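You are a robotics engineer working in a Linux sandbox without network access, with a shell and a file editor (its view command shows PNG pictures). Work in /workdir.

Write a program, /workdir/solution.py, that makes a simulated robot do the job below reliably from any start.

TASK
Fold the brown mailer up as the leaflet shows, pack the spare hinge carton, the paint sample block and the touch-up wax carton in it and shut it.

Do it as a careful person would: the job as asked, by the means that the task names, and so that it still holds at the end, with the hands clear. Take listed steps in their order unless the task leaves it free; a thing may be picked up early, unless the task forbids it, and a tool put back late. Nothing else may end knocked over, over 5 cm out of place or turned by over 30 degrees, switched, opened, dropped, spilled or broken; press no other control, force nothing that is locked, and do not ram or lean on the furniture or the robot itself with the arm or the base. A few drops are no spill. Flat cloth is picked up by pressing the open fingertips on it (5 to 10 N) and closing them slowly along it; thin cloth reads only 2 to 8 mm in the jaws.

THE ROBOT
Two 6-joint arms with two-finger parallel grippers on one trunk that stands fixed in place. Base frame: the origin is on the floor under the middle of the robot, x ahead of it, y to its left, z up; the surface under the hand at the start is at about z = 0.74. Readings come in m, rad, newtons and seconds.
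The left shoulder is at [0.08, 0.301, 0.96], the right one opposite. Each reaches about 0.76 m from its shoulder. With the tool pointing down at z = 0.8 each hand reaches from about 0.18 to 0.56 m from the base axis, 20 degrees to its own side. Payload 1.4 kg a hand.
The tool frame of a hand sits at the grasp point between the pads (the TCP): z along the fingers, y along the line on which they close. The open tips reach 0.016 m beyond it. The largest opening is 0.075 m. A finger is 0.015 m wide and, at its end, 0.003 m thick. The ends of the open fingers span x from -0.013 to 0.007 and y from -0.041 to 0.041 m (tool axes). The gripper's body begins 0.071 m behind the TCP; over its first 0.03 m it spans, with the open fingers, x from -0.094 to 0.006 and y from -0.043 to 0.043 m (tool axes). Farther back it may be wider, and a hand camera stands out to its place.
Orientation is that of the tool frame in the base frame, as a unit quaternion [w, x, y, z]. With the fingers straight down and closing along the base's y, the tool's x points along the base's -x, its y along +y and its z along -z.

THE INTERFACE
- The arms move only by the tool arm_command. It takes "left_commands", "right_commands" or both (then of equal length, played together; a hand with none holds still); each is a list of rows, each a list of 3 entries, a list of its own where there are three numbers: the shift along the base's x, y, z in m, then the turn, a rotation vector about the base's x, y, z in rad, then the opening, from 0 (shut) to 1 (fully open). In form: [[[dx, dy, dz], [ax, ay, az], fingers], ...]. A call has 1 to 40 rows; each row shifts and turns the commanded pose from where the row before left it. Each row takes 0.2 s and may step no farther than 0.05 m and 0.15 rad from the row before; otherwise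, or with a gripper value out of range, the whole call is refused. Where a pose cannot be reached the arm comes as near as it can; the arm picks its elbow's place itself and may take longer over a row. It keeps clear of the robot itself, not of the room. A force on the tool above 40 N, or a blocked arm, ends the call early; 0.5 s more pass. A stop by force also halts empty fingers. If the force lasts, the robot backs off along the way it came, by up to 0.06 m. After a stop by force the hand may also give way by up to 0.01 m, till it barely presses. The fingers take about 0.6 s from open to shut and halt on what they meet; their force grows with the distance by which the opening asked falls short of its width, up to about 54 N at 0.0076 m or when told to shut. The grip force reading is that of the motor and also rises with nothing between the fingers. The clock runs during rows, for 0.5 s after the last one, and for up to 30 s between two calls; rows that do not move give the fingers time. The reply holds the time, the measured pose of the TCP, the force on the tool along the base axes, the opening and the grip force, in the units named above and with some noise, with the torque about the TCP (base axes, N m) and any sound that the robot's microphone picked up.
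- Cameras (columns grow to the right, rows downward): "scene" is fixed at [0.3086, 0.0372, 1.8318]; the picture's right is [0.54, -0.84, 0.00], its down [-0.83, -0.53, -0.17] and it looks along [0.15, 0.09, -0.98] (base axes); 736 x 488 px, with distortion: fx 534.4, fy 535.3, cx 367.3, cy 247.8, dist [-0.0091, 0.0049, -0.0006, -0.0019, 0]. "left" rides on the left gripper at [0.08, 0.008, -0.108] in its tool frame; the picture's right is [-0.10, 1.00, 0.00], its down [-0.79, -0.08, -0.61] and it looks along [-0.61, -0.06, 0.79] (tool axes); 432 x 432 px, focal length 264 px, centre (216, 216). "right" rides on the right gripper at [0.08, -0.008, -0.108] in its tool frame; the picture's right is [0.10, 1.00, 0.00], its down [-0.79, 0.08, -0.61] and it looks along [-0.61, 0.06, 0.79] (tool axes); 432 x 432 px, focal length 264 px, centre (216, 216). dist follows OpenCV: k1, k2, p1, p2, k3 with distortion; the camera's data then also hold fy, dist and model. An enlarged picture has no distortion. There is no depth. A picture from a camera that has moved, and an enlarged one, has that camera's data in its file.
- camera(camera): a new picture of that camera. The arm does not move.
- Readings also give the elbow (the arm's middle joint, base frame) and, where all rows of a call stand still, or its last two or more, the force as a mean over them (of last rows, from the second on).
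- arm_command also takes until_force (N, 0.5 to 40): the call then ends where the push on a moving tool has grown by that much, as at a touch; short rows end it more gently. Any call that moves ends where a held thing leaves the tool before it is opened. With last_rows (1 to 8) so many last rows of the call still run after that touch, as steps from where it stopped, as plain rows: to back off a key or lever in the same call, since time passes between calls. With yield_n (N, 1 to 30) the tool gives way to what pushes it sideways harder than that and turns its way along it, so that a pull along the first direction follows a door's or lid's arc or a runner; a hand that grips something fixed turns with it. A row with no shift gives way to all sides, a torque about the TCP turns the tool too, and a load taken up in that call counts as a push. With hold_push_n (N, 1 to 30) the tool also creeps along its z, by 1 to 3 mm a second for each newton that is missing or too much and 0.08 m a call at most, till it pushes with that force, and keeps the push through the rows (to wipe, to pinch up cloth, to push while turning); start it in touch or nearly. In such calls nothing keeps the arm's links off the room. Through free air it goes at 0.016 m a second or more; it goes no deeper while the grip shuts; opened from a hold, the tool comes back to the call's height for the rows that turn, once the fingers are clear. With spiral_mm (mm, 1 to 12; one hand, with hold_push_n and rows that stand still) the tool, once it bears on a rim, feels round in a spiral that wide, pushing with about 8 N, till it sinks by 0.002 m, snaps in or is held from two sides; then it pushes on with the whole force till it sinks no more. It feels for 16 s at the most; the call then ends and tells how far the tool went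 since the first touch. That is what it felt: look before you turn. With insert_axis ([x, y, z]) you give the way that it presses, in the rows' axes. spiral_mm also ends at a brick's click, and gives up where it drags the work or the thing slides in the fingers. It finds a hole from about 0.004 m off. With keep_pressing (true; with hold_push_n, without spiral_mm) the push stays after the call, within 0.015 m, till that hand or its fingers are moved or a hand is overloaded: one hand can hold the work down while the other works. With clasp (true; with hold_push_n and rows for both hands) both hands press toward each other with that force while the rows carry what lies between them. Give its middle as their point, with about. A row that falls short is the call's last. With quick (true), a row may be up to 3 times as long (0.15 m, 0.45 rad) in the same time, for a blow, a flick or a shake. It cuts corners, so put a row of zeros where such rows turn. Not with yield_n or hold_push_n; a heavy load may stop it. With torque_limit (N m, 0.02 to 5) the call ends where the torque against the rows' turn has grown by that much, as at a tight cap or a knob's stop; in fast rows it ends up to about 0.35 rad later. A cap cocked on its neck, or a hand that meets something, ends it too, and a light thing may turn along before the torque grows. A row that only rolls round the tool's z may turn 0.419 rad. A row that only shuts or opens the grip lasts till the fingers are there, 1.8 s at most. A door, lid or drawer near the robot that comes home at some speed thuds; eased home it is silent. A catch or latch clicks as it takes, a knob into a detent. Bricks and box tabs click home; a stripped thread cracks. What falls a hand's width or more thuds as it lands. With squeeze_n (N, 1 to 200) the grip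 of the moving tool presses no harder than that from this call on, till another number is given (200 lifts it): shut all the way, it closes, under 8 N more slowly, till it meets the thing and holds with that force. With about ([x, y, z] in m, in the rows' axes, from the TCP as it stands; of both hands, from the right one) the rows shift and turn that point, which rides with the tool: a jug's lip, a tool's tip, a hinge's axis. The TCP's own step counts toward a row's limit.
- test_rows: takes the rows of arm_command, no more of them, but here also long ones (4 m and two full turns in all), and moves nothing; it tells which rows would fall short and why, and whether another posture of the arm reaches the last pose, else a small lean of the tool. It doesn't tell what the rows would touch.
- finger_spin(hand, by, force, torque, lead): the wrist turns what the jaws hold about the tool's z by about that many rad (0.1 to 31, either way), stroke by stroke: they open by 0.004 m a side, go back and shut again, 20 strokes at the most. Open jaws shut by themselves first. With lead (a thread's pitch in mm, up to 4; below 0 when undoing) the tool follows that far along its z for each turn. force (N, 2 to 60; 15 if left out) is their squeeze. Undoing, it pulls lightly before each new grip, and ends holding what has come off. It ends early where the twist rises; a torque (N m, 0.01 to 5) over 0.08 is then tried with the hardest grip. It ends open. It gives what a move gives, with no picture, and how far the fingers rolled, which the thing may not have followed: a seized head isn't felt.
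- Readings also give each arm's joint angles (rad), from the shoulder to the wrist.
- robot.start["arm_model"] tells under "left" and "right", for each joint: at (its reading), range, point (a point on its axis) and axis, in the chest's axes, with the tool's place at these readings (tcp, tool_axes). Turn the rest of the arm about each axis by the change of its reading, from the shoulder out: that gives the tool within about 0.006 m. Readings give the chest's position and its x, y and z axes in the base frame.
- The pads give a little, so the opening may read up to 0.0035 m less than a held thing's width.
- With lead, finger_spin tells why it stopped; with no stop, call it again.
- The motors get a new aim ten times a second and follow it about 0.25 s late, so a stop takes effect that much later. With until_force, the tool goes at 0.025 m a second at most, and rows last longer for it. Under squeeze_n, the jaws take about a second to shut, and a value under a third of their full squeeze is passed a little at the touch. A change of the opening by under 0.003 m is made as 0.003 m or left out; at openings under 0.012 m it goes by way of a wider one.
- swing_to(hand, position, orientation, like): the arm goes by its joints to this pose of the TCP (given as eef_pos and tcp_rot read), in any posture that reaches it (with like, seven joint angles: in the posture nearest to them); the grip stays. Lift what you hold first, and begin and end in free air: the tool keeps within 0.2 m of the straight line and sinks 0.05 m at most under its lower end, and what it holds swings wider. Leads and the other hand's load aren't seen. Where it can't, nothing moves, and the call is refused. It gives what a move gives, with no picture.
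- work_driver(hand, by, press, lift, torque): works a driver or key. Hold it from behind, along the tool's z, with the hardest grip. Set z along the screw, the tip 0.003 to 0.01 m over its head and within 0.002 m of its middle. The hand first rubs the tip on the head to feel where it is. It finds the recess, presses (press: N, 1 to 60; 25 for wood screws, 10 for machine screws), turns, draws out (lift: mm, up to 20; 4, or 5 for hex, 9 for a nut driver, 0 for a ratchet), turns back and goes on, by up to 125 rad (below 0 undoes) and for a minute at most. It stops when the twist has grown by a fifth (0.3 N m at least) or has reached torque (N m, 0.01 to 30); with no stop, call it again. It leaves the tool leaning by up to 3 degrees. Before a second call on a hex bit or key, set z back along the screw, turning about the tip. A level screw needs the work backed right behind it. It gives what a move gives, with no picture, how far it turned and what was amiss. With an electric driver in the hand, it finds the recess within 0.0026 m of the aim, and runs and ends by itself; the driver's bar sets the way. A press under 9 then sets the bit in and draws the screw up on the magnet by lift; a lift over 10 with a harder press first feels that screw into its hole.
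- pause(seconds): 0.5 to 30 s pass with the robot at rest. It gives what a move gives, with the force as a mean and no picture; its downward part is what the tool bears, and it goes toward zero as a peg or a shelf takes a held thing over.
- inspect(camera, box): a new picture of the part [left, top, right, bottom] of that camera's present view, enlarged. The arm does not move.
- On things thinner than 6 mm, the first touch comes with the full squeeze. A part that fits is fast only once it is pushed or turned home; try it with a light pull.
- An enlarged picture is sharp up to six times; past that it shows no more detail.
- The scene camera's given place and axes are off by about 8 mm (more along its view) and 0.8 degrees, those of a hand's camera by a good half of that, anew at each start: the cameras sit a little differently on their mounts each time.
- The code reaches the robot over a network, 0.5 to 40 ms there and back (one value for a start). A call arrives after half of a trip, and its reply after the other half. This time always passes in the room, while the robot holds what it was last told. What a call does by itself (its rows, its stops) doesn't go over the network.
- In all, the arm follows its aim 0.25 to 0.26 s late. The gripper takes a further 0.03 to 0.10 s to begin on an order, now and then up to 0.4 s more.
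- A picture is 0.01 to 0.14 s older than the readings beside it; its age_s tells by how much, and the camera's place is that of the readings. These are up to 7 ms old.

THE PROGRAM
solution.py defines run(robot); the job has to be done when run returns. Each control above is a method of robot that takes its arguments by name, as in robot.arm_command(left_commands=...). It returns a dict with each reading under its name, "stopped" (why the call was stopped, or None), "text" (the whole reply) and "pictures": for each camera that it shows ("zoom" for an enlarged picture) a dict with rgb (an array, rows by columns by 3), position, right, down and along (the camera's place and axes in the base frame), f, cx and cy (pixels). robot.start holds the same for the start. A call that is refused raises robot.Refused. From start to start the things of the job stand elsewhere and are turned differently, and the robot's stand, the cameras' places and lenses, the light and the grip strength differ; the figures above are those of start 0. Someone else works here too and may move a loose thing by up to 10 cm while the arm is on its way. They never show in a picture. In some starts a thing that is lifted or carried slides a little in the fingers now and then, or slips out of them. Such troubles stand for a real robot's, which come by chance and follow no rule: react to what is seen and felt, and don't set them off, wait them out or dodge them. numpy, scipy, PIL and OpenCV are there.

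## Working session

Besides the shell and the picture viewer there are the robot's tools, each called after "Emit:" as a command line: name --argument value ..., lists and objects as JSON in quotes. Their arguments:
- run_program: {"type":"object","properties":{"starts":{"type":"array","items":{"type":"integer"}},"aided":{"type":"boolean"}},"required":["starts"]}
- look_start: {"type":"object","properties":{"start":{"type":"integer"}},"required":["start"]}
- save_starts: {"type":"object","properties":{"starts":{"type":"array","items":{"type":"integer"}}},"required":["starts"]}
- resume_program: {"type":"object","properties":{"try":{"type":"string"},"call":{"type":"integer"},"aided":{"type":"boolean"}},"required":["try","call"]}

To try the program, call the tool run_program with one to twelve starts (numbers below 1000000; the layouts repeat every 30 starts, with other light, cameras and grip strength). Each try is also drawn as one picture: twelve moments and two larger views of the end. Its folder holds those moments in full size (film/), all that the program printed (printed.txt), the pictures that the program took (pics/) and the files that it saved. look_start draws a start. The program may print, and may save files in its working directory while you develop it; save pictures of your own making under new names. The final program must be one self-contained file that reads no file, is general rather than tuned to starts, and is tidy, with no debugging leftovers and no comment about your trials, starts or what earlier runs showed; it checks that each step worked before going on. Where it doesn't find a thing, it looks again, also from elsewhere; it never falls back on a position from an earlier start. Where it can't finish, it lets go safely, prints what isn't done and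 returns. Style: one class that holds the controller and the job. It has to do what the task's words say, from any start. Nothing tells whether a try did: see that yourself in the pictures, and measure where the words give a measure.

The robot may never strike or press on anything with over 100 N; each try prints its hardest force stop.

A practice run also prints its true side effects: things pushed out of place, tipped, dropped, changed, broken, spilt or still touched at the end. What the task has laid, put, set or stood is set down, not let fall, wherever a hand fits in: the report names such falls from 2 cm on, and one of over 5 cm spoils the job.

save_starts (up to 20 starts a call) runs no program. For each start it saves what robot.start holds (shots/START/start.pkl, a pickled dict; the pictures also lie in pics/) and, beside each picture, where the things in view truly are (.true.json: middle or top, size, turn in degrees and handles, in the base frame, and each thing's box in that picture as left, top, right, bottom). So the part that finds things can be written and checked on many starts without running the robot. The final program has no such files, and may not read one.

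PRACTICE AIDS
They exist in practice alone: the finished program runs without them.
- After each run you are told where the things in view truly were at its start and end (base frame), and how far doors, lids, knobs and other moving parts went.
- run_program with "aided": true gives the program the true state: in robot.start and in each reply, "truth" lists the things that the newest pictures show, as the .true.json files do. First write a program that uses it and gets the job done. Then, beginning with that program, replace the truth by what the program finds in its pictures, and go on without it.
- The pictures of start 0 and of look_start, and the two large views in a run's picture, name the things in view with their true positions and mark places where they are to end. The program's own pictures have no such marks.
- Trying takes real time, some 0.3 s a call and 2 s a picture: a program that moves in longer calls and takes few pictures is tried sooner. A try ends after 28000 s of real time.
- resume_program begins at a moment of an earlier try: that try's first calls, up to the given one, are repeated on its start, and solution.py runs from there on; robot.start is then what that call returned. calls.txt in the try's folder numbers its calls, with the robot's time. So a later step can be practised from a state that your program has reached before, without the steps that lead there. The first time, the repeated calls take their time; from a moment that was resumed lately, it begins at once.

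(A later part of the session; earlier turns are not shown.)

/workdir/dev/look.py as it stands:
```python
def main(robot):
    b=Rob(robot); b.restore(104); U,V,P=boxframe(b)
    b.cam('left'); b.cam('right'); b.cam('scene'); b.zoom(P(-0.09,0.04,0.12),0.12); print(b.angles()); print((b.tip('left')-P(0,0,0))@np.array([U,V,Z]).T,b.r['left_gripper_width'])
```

View /tmp/a.png

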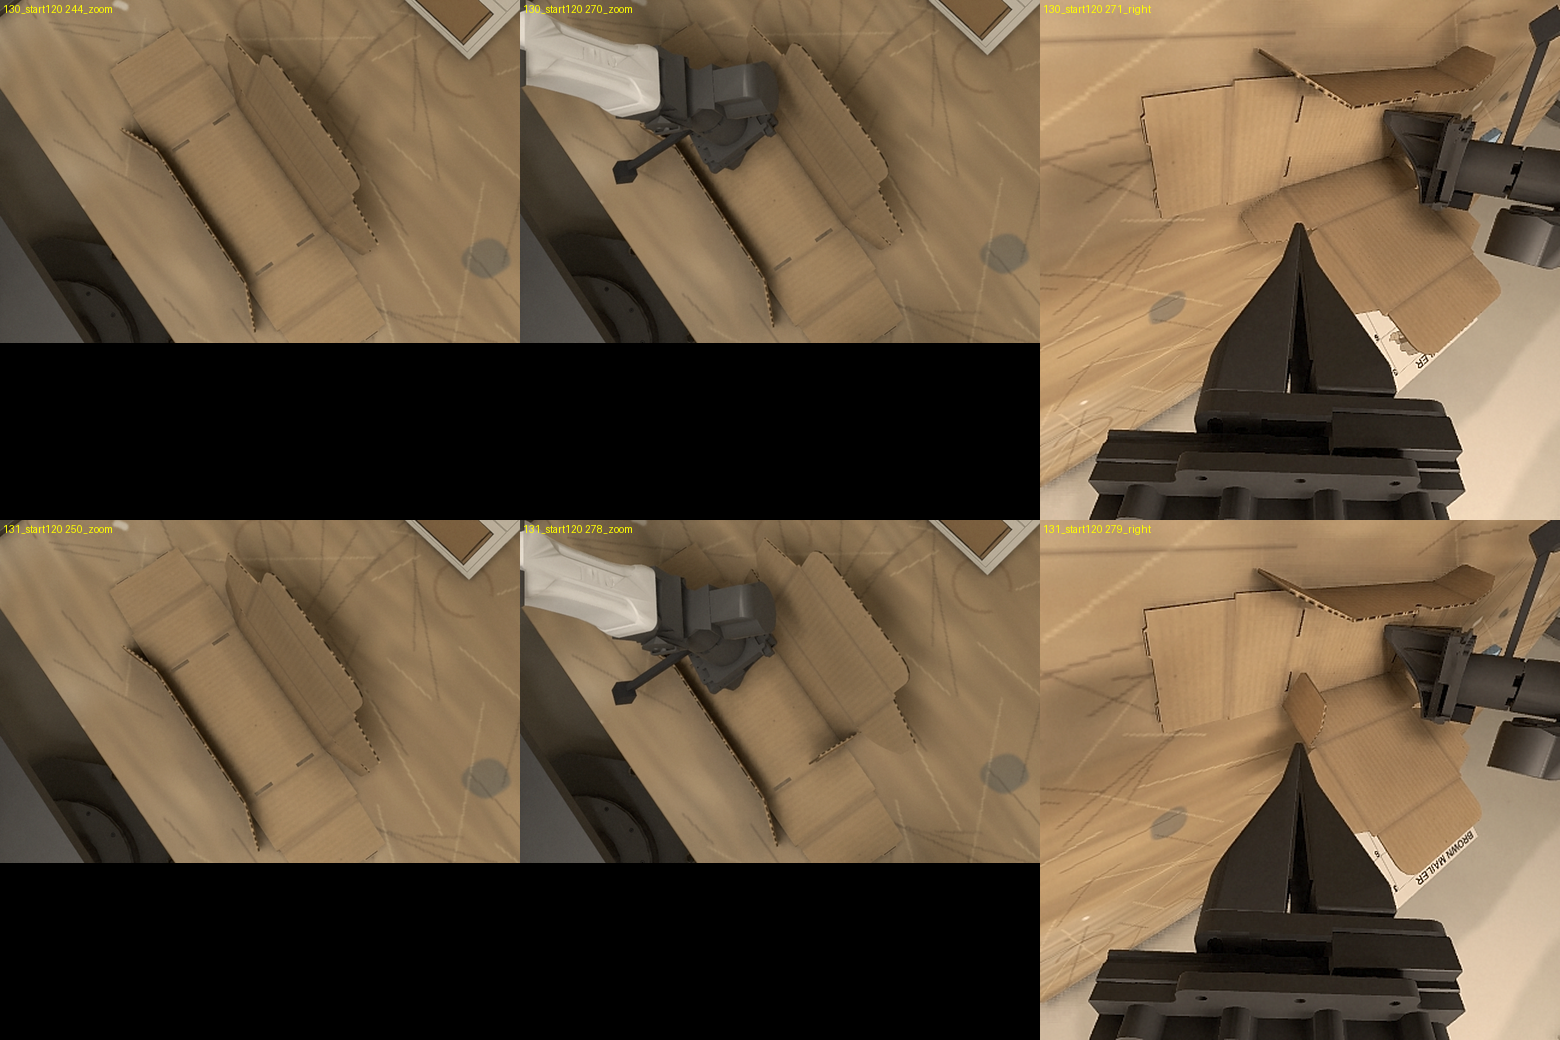

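```bash
cd /workdir && cp keep/sol129.py solution.py && wc solution.py && ls src dev keep | head -120
```

```text
  1880  13549 103300 solution.py
dev:
build.py
cal1.py
cal2.py
cal3.py
dev.py
dev_old.py
dry.py
dry2.py
dryall.sh
e1.py
e2.py
e3.py
e4.py
e5.py
e6.py
e7.py
e8.py
e9.py
ed.py
ends.py
f1.py
f2.py
g1.py
g2.py
g3.py
g4.py
g5.py
g6.py
g7.py
g8.py
geo.py
h1.py
h10.py
h11.py
h12.py
h13.py
h14.py
h15.py
h2.py
h3.py
h4.py
h5.py
h6.py
h7.py
h8.py
h9.py
i1.py
i2.py
j1.py
j2.py
j3.py
j4.py
j5.py
k1.py
k2.py
k3.py
k4.py
k5.py
k6.py
k7.py
k8.py
k9.py
l1.py
l2.py
lg.py
lib.py
lk.py
look.py
m1.py
m2.py
mc.py
mk.sh
mont.py
n1.py
n2.py
n3.py
n4.py
opt.py
p1.py
plot.py
prims.py
r.py
r.sh
resume
s1.py
show.py
snap.py
sum.py
t0.py
t1.py
t2.py
t3.py
t4.py
t5.py
util.py
vis.py

keep:
sol129.py

src:
calib.py
find.py
goods.py
head.py
init.py
job.py
lid.py
look.py
motion.py
sides.py
sight.py
walls.py
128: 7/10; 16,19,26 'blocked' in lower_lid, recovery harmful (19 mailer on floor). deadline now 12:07
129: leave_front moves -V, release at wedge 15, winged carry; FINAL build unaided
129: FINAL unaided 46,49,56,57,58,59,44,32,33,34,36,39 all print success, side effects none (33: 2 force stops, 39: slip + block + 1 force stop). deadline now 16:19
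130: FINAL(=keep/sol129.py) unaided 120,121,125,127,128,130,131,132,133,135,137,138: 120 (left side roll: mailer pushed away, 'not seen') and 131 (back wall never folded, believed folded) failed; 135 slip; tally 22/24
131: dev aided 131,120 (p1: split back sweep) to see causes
```

```bash
cd /workdir && cat src/walls.py src/look.py
```

```text
    # ---- Raising the front and back walls; the lid lies to the left ----

    def slide_blank(self, x, y, yaw):
        """Slides the flat blank toward this pose under the tips of both hands, as far as they reach in one go."""
        outline = np.array([self.place(u / 1000, v / 1000, 0) for panel in PANELS.values() for u, v in panel[3]])
        centre, whole, plans = self.place(0, 0, 0), wrap(yaw - self.box[3]), []
        for limit, pair in itertools.product((70, 50, 30, 15), itertools.combinations(HOLDS, 2)):
            angle, poses = np.clip(whole, -limit, limit), []
            for k in np.linspace(0, 1, 8):
                Q = turn(Z, k * angle)
                shift = centre + k * min(1, limit / 30) * ([x, y, TABLE] - centre) - Q @ centre
                shift[0] = min(shift[0], self.table.far - 0.012 - (outline @ Q[0]).max()) if k else 0
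                poses.append((Q, shift))
            lines = np.array([[Q @ self.place(u, v, CARD) + shift for Q, shift in poses] for u, v in pair])
            lines = lines[np.argsort(-lines[:, 4, 1])]
            apart = (lines[0, :, 1] - lines[1, :, 1]).min()
            if lines[..., 0].min() > max(0.25, self.table.near + 0.01) and apart > 0.16:
                plans.append((-apart - abs(angle) / 150 - limit / 1e4, angle, poses[-1], lines))
        for _, angle, (Q, shift), lines in sorted(plans, key=lambda plan: plan[0]):
            axes = [stance(outward(h), 20, np.clip(150 * (line[:, 0].mean() - 0.36), 0, 30)) for h, line in zip(HANDS, lines)]
            if all(self.free_air(p, R, 0) and self.posture(h, p + z * Z, R, 0.05) is not None
                   for h, line, R in zip(HANDS, lines, axes) for p in line[::7] for z in (0, 0.07)):
                break
        else:
            raise RuntimeError('the flat mailer is out of reach')
        paths = {}
        self.rest(*HANDS)
        for h, line, R in zip(HANDS, lines, axes):
            self.swing(h, line[0] + 0.07 * Z, R, 0)
            paths[h] = [to(line[0], force=-2 * Z), to(force=-4 * Z, rows=2)]
            paths[h] += [to(b, force=3 * unit(b - a) - 4 * Z) for a, b in zip(line, line[1:])]
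            paths[h] += [to(force=paths[h][-1].force, rows=3), to(rows=3), to(line[-1] + 0.07 * Z)]
        self.move(paths, 0.015)
        self.box[[0, 1, 3]] = *(Q @ centre + shift)[:2], wrap(self.box[3] + angle)
        self.doubt[[0, 1, 3]] = 0.005, 0.005, 30
        self.rest(*HANDS)

    def pry_lid(self):
        """Presses on the flap's edge, edge-on, and lifts it by friction, so that the lid stays off the table."""
        h, (_, V, _, P) = 'left', self.frame('left')
        self.hold_blank()
        x, length = near_side(V), 0.1767
        R = turn(np.cross(x, V), -12) @ turn(np.cross(x, Z), -15) @ lean(V, 12, x)
        hinge = P(-0.02, 0.1263, 0) - R @ [0.004, OPEN / 2 * np.sign(R[:, 1] @ V), 0]
        self.swing(h, hinge + (length + 0.018) * V + 0.05 * Z, R, OPEN)
        self.move({h: [to(hinge + (length + 0.016) * V), to(force=-4 * Z, rows=3)]}, 0.012, wait=3)
        hinge[2] = self.tip(h)[2]
        edge = hinge + length * V
        self.move({h: [to(edge, force=-3.5 * Z - 3 * V, rows=4), to(force=-3.5 * Z - 9 * V, rows=4),
                       to(force=-3.5 * Z - 9 * V, rows=2), to(edge + 0.002 * Z, force=-9 * V, rows=2)]})
        if (edge - self.tip(h)) @ V > 0.02:
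            raise RuntimeError('the finger slid over the edge of the flap')
        path = []
        for angle in np.linspace(0, 40, 10)[1:]:
            r, t = polar(V, angle)
            path.append(to(hinge + 0.004 * Z + length * r, force=1.7 * min(1, angle / 18) * t - 9 * r))
        self.move({h: path}, 0.003, wait=1)
        self.move({h: [to(rows=4), to(path[-1].p + 0.02 * V), to(path[-1].p + 0.076 * V + 0.01 * Z)]}, 0.02)
        self.swing(h, P(0, 0.36, 0.12), slant(V, 55), 0)
        self.expect('lid', 6, 6)

    def slip_under(self, h, edge, d, depth, height=0.0):
        """Slides the fingertips under a raised edge that faces d: along the table, or that high over it."""
        p, push = edge + (CARD + height) * Z, 0 if height else 2
        self.move({h: to(edge + 0.02 * d + 0.04 * Z, slant(d, 55), 0)}, 0.04, 0.14)
        self.move({h: [to(p + 0.02 * d), to(force=-push * Z, rows=2), to(p - depth * d, force=-push * (Z + 0.75 * d))]}, 0.01, wait=1)

    def sweep(self, h, hinge, d, path, torque, push=0, speed=0.012):
        """Turns a panel with the fingertips behind it, along a path of (angle, radius, the hand's lean)."""
        points = []
        for a, b in zip(path, path[1:]):
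            for angle, radius, tilt in np.linspace(a, b, int(abs(b[0] - a[0]) // 12) + 3)[1:]:
                r, t = polar(d, angle)
                force = torque / radius * min(1, angle / 18)
                rub = push + 0.8 * force * (b[1] < a[1] - 0.01)
                points.append(to(hinge + radius * r - 0.004 * t, slant(d, tilt), 0, force * t - rub * r))
        self.move({h: points}, speed, wait=2)

    def bend_back(self):
        """Gets under the lid and gives the back wall a first bend. The right hand holds the base."""
        h, (_, V, _, P) = 'left', self.frame('left')
        if self.arms['right'].goal.force[2] > -1:
            self.hold_blank()
            self.swing(h, P(0, 0.36, 0.12), slant(V, 55), 0)
        self.slip_under(h, P(0, 0.303, 0), V, 0.013)
        self.sweep(h, P(0, 0.0615, CARD / 2), V, [(2, 0.228, 55), (22, 0.225, 76), (22, 0.13, 78)], 0.15)
        self.sweep(h, P(0, 0.0615, CARD / 2), V, [(22, 0.13, 78), (46, 0.13, 72)], 0.33)
        self.move({h: [to(P(0, 0.22, 0.055), slant(V, 76)), to(P(0, 0.33, 0.05)), to(P(0, 0.33, 0.15), slant(V, 15))]}, 0.03)
        self.shift('right', 0.05 * Z, -0.16 * V, speed=0.03)
        self.expect('back', 10, 6)
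        self.expect('lid', 14, 6)

    def fold_walls(self):
        """Overfolds the front and back walls so that they spring back to upright."""
        (_, V, _, P), u = self.frame('left'), -0.035
        front, back = P(u, -0.0615, CARD / 2), P(u, 0.0615, CARD / 2)
        self.swing('left', P(0, 0.13, 0.14), slant(V, 15), 0)
        self.press('left', P(0, 0.1, CARD), slant(V, 15), -5 * Z, 0.05)
        self.slip_under('right', P(u, -0.126, 0), -V, 0.013)
        self.shift('left', 0.04 * Z)
        self.press('left', P(u, 0.005, CARD), slant(V, 28), -22 * Z)
        self.sweep('right', front, -V, [(5, 0.052, 55), (45, 0.052, 55)], 0.33, 2, 0.008)
        self.expect('front', 48, 10)
        self.look()
        if self.fold('front') < 25:
            raise RuntimeError('the finger missed the front wall')
        self.sweep('right', front, -V, [(45, 0.052, 55), (90, 0.05, 55), (120, 0.05, 60)], 0.33, 0, 0.008)
        self.sweep('right', front, -V, [(120, 0.05, 60), (143, 0.05, 65)], 0.45, 0, 0.008)
        self.move({'right': to(force=3 * V - 12 * Z, rows=3)})
        self.shift('left', 0.04 * Z)
        self.move({'left': [to(P(0, 0.13, 0.14)), to(P(0, 0.33, 0.15)), to(P(0, 0.33, 0.05), slant(V, 76))]}, 0.03)
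        self.sweep('left', back, V, [(10, 0.26, 76), (22, 0.13, 78)], 0.1)
        self.sweep('left', back, V, [(22, 0.13, 78), (38, 0.12, 78), (65, 0.11, 72), (75, 0.048, 68)], 0.3)
        self.sweep('left', back, V, [(75, 0.048, 68), (115, 0.05, 55)], 0.33)
        self.sweep('left', back, V, [(115, 0.05, 55), (143, 0.052, 45)], 0.4, 0, 0.008)
        self.press_walls(19, 24)

    def wall_paths(self):
        """For both hands, the way from beside the upright long walls to where these are overfolded."""
        (_, V, _, P), paths = self.frame('left'), {}
        for h, d, last in (('left', V, 45), ('right', -V, 55)):
            hinge = P(-0.035, 0, CARD / 2) + 0.0615 * d
            paths[h] = [to(hinge + 0.05 * Z + 0.06 * d, slant(d, 60), 0, rows=4)]
            for angle, tilt in np.linspace((76, 60), (138, last), 7):
                r, t = polar(d, angle)
                paths[h].append(to(hinge + 0.05 * r - 0.004 * t, slant(d, tilt), 0, 6 * max(0, (angle - 85) / 55) * t, 3))
        return paths

    def press_walls(self, front, back):
        """Presses on the overfolded long walls with these forces, and lets them rise together."""
        V = self.frame('left')[1]
        self.move({'left': to(force=-back * Z - 6 * V, rows=6), 'right': to(R=slant(-V, 55), force=-front * Z + 6 * V)}, wait=5)
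        self.pause(10)
        self.move({h: path[::-1] for h, path in self.wall_paths().items()}, wait=2)
        for name in NAMES:
            if name in ('front', 'back'):
                self.expect(name, 91, 6)
            elif 'ear' in name:
                self.expect(name, -25, 15)
        self.expect('lid', 0, 4)
        self.doubt[[0, 1, 3]] = 0.008, 0.008, 3

    def refold_walls(self):
        """Overfolds the long walls once more, and harder on one that has sprung back too far."""
        paths = self.wall_paths()
        for h, path in paths.items():
            self.swing(h, path[0].p + 0.05 * outward(h) + 0.05 * Z, path[0].R, 0)
        self.move(paths)
        self.press_walls(*(force + np.clip(90 - self.fold(name), 0, 6) for name, force in (('front', 19), ('back', 24))))

    def carry(self, x, y, yaw):
        """Takes the mailer by its front wall and slides it toward this pose, turning it by 55 degrees at most."""
        h, (U, V, _, P) = 'right', self.frame('right')
        angle, start = np.clip(wrap(yaw - self.box[3]), -55, 55), P(0, 0, 0)
        if self.winged():
            self.hold_front(h)
        else:
            p = P(0.045, -0.064, 0.042)
            self.swing(h, p + 0.07 * Z, lean(-V, 3, U if self.box[3] < -35 else -U), OPEN / 2)
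            self.move({h: [to(p), to(width=0, rows=6)]}, 0.015, squeeze_n=15)
        p, R = self.arms[h].goal.p, self.arms[h].goal.R
        if self.width(h) > 0.008:
            raise RuntimeError('the fingers missed the front wall')
        self.move({h: [to(start + k * ([x, y, TABLE] - start) + turn(Z, k * angle) @ (p - start), turn(Z, k * angle) @ R)
                       for k in np.linspace(0, 1, 7)[1:]]}, 0.015, 0.08, wait=2)
        self.box[[0, 1, 3]] = x, y, self.box[3] + angle
        self.doubt[[0, 1, 3]] = 0.008, 0.008, 4
        self.expect('back', self.fold('back'), 4)
        if self.holder:
            return self.release()
        self.move({h: [to(width=OPEN / 2, rows=4), to(self.arms[h].goal.p + 0.07 * Z)]}, 0.02)
        self.rest(h)

    def hold_blank(self):
        """Holds the flat base down with the right hand."""
        _, V, _, P = self.frame('right')
        self.swing('right', P(0, -0.02, 0.08), slant(-V, 35), 0)
        self.press('right', P(0, -0.02, CARD), slant(-V, 35), 2 * V - 18 * Z)
    # ---- Keeping track of the mailer ----

    def place(self, u, v, z):
        """A point of the mailer frame in the base frame."""
        return np.r_[self.box[:2], TABLE + z] + u * heading(self.box[3]) + v * heading(self.box[3] + 90)

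    def frame(self, h):
        """The mailer's u and v, the sign of u on the side of hand h when the lid is farthest away, and place."""
        return heading(self.box[3]), heading(self.box[3] + 90), -1 if h == 'left' else 1, self.place

    def fold(self, name):
        return self.box[5 + NAMES.index(name)]

    def expect(self, name, angle, doubt):
        """Notes where a panel should now stand, for the next look to begin from."""
        self.box[5 + NAMES.index(name)], self.doubt[5 + NAMES.index(name)] = angle, doubt

    def look(self, *closer):
        """Updates the mailer's state from new pictures, and seeks it afresh if it is not where it was left."""
        flat = self.fold('front') < 30
        scene = self.view('scene', self.place(0, 0.07 if flat else 0.03, 0.03), 0.3 if flat else 0.22)
        views = [scene, *(closer or [self.view(h) for h in HANDS if self.watches(h)])]
        if self.doubt[3] > 5:
            yaws = self.box[3] + np.arange(-74, 75, 2.0)
            self.box[:4] = self.seek_blank(scene, self.place(0, 0, CARD), 0.12, yaws, np.diag([0.005] * 6)).box[:4]
            self.doubt[3] = 3
        fit = self.follow(views, self.box)
        if fit.score < 40:
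            scene = self.view('scene', self.place(0, 0.03, 0.03), 0.36)
            starts = [np.r_[self.box[:4] + [x, y, 0, yaw], self.box[4:]]
                      for x, y, yaw in itertools.product(np.arange(-3, 4) * 0.035, np.arange(-3, 4) * 0.035, (0, -14, 14))]
            doubt = np.maximum(self.doubt, np.r_[0.012, 0.012, 0, 5, np.zeros(len(NAMES) + 1)])
            best = max((self.match([scene], box, doubt) for box in starts), key=lambda f: f.score)
            fit = max(fit, self.follow([scene, *views[1:]], best.box), key=lambda f: f.score)
        if fit.score < 20:
            raise RuntimeError('the mailer is not seen')
        self.box, self.doubt = fit.box, 0 * self.doubt
        return views

    def point(self, name, u, v, box=None):
        """Where the point (u, v) of the flat blank is now; it lies on that panel."""
        R, t = self.panel_frames(self.box if box is None else box)
        return R[NAMES.index(name)] @ [u, v, 0] + t[NAMES.index(name)]

    def match(self, views, box, doubt):
        """The fit of the mailer's state to the scene camera's view and the hands' views."""
        unsure = np.flatnonzero(doubt)
        eyes = [[0.0004] * 3 + [0.0003] * 3] + [[0.0015] * 3 + [0.006] * 3] * (len(views) - 1)
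        spread = np.diag(np.r_[doubt[unsure], np.ravel(eyes)])
        box_spread = np.zeros((len(box), len(spread)))
        box_spread[unsure] = spread[:len(unsure)]
        return self.fit(views, box, box_spread, np.split(spread[len(unsure):], len(views)))

    def support(self, views, box, k):
        """How well the pictures show the edges of panel k and of what it carries."""
        total = 0
        for view in views:
            lines = self.lines(view, box, self.carries[self.owner, k] > 0)
            if len(lines.piece):
                total += np.log(gaussian_filter1d(self.evidence(view, lines, 10), 1.5, axis=1)[:, 10].clip(0.6)).sum()
        return total

    def watches(self, h):
        """Whether a hand is off the mailer, with its camera on it."""
        goal = self.arms[h].goal
        ray = self.place(0, 0.03, 0.03) - goal.p - goal.R @ EYE
        return not goal.force.any() and 0.15 < np.linalg.norm(ray) < 0.55 and unit(ray) @ goal.R @ SIGHT > cos(45)

    def follow(self, views, expected):
        """The fit nearest to the expected state; panels in much doubt are tried at all angles."""
        least = np.r_[0.002, 0.002, 0, 0.7, 0, 0, np.where(np.abs(expected[6:]) > 3, 1.5, 0.5) * self.loose[1:]]
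        doubt = np.maximum(self.doubt, least)
        near = np.r_[least[:6], np.minimum(doubt[6:], 3)]
        fit = self.match(views, expected, doubt)
        if fit.score == 0:
            return fit
        best = fit.score + 6
        for chain, states in RIVALS.items():
            folds = [5 + NAMES.index(name) for name in chain]
            for state in states if self.doubt[folds].min() >= 4 else []:
                box = expected.copy()
                box[folds] = state
                rival = self.match(views, box, doubt)
                if rival.score > best:
                    fit, expected, best = rival, box, rival.score
        box = fit.box.copy()
        for k in np.flatnonzero(self.doubt[6:] >= 5) + 1:
            angles = np.r_[box[5 + k], np.arange(*SPANS.get(NAMES[k].rstrip('+-'), (0, 110)), 2)]
            gains = [self.support(fit.views, np.r_[box[:5 + k], a, box[6 + k:]], k) for a in angles]
            box[5 + k] = angles[np.argmax(gains - np.minimum(((angles - expected[5 + k]) / doubt[5 + k]) ** 2 / 2, 8))]
        return self.match(views, box, near)

    def peek(self, h):
        """Looks at the ends of the long walls from the side of hand h."""
        U, V, s, P = self.frame(h)
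        R = stance(s * U, 43, -3)
        self.move({h: to(P(s * 0.27, -0.07, 0.26) - R @ EYE, R, 0)}, 0.04, 0.14, wait=2)
        for name in ('front', 'back', 'lid'):
            self.doubt[5 + NAMES.index(name)] = max(self.doubt[5 + NAMES.index(name)], 3)
        self.look(self.view(h, P(s * 0.085, 0.005, 0.05), 0.11))
        self.stand_by(h)

    def loosen(self, *names):
        """Names the panels that the next steps can move; the others are taken to stay as they are."""
        self.loose = np.isin(NAMES, names)
```

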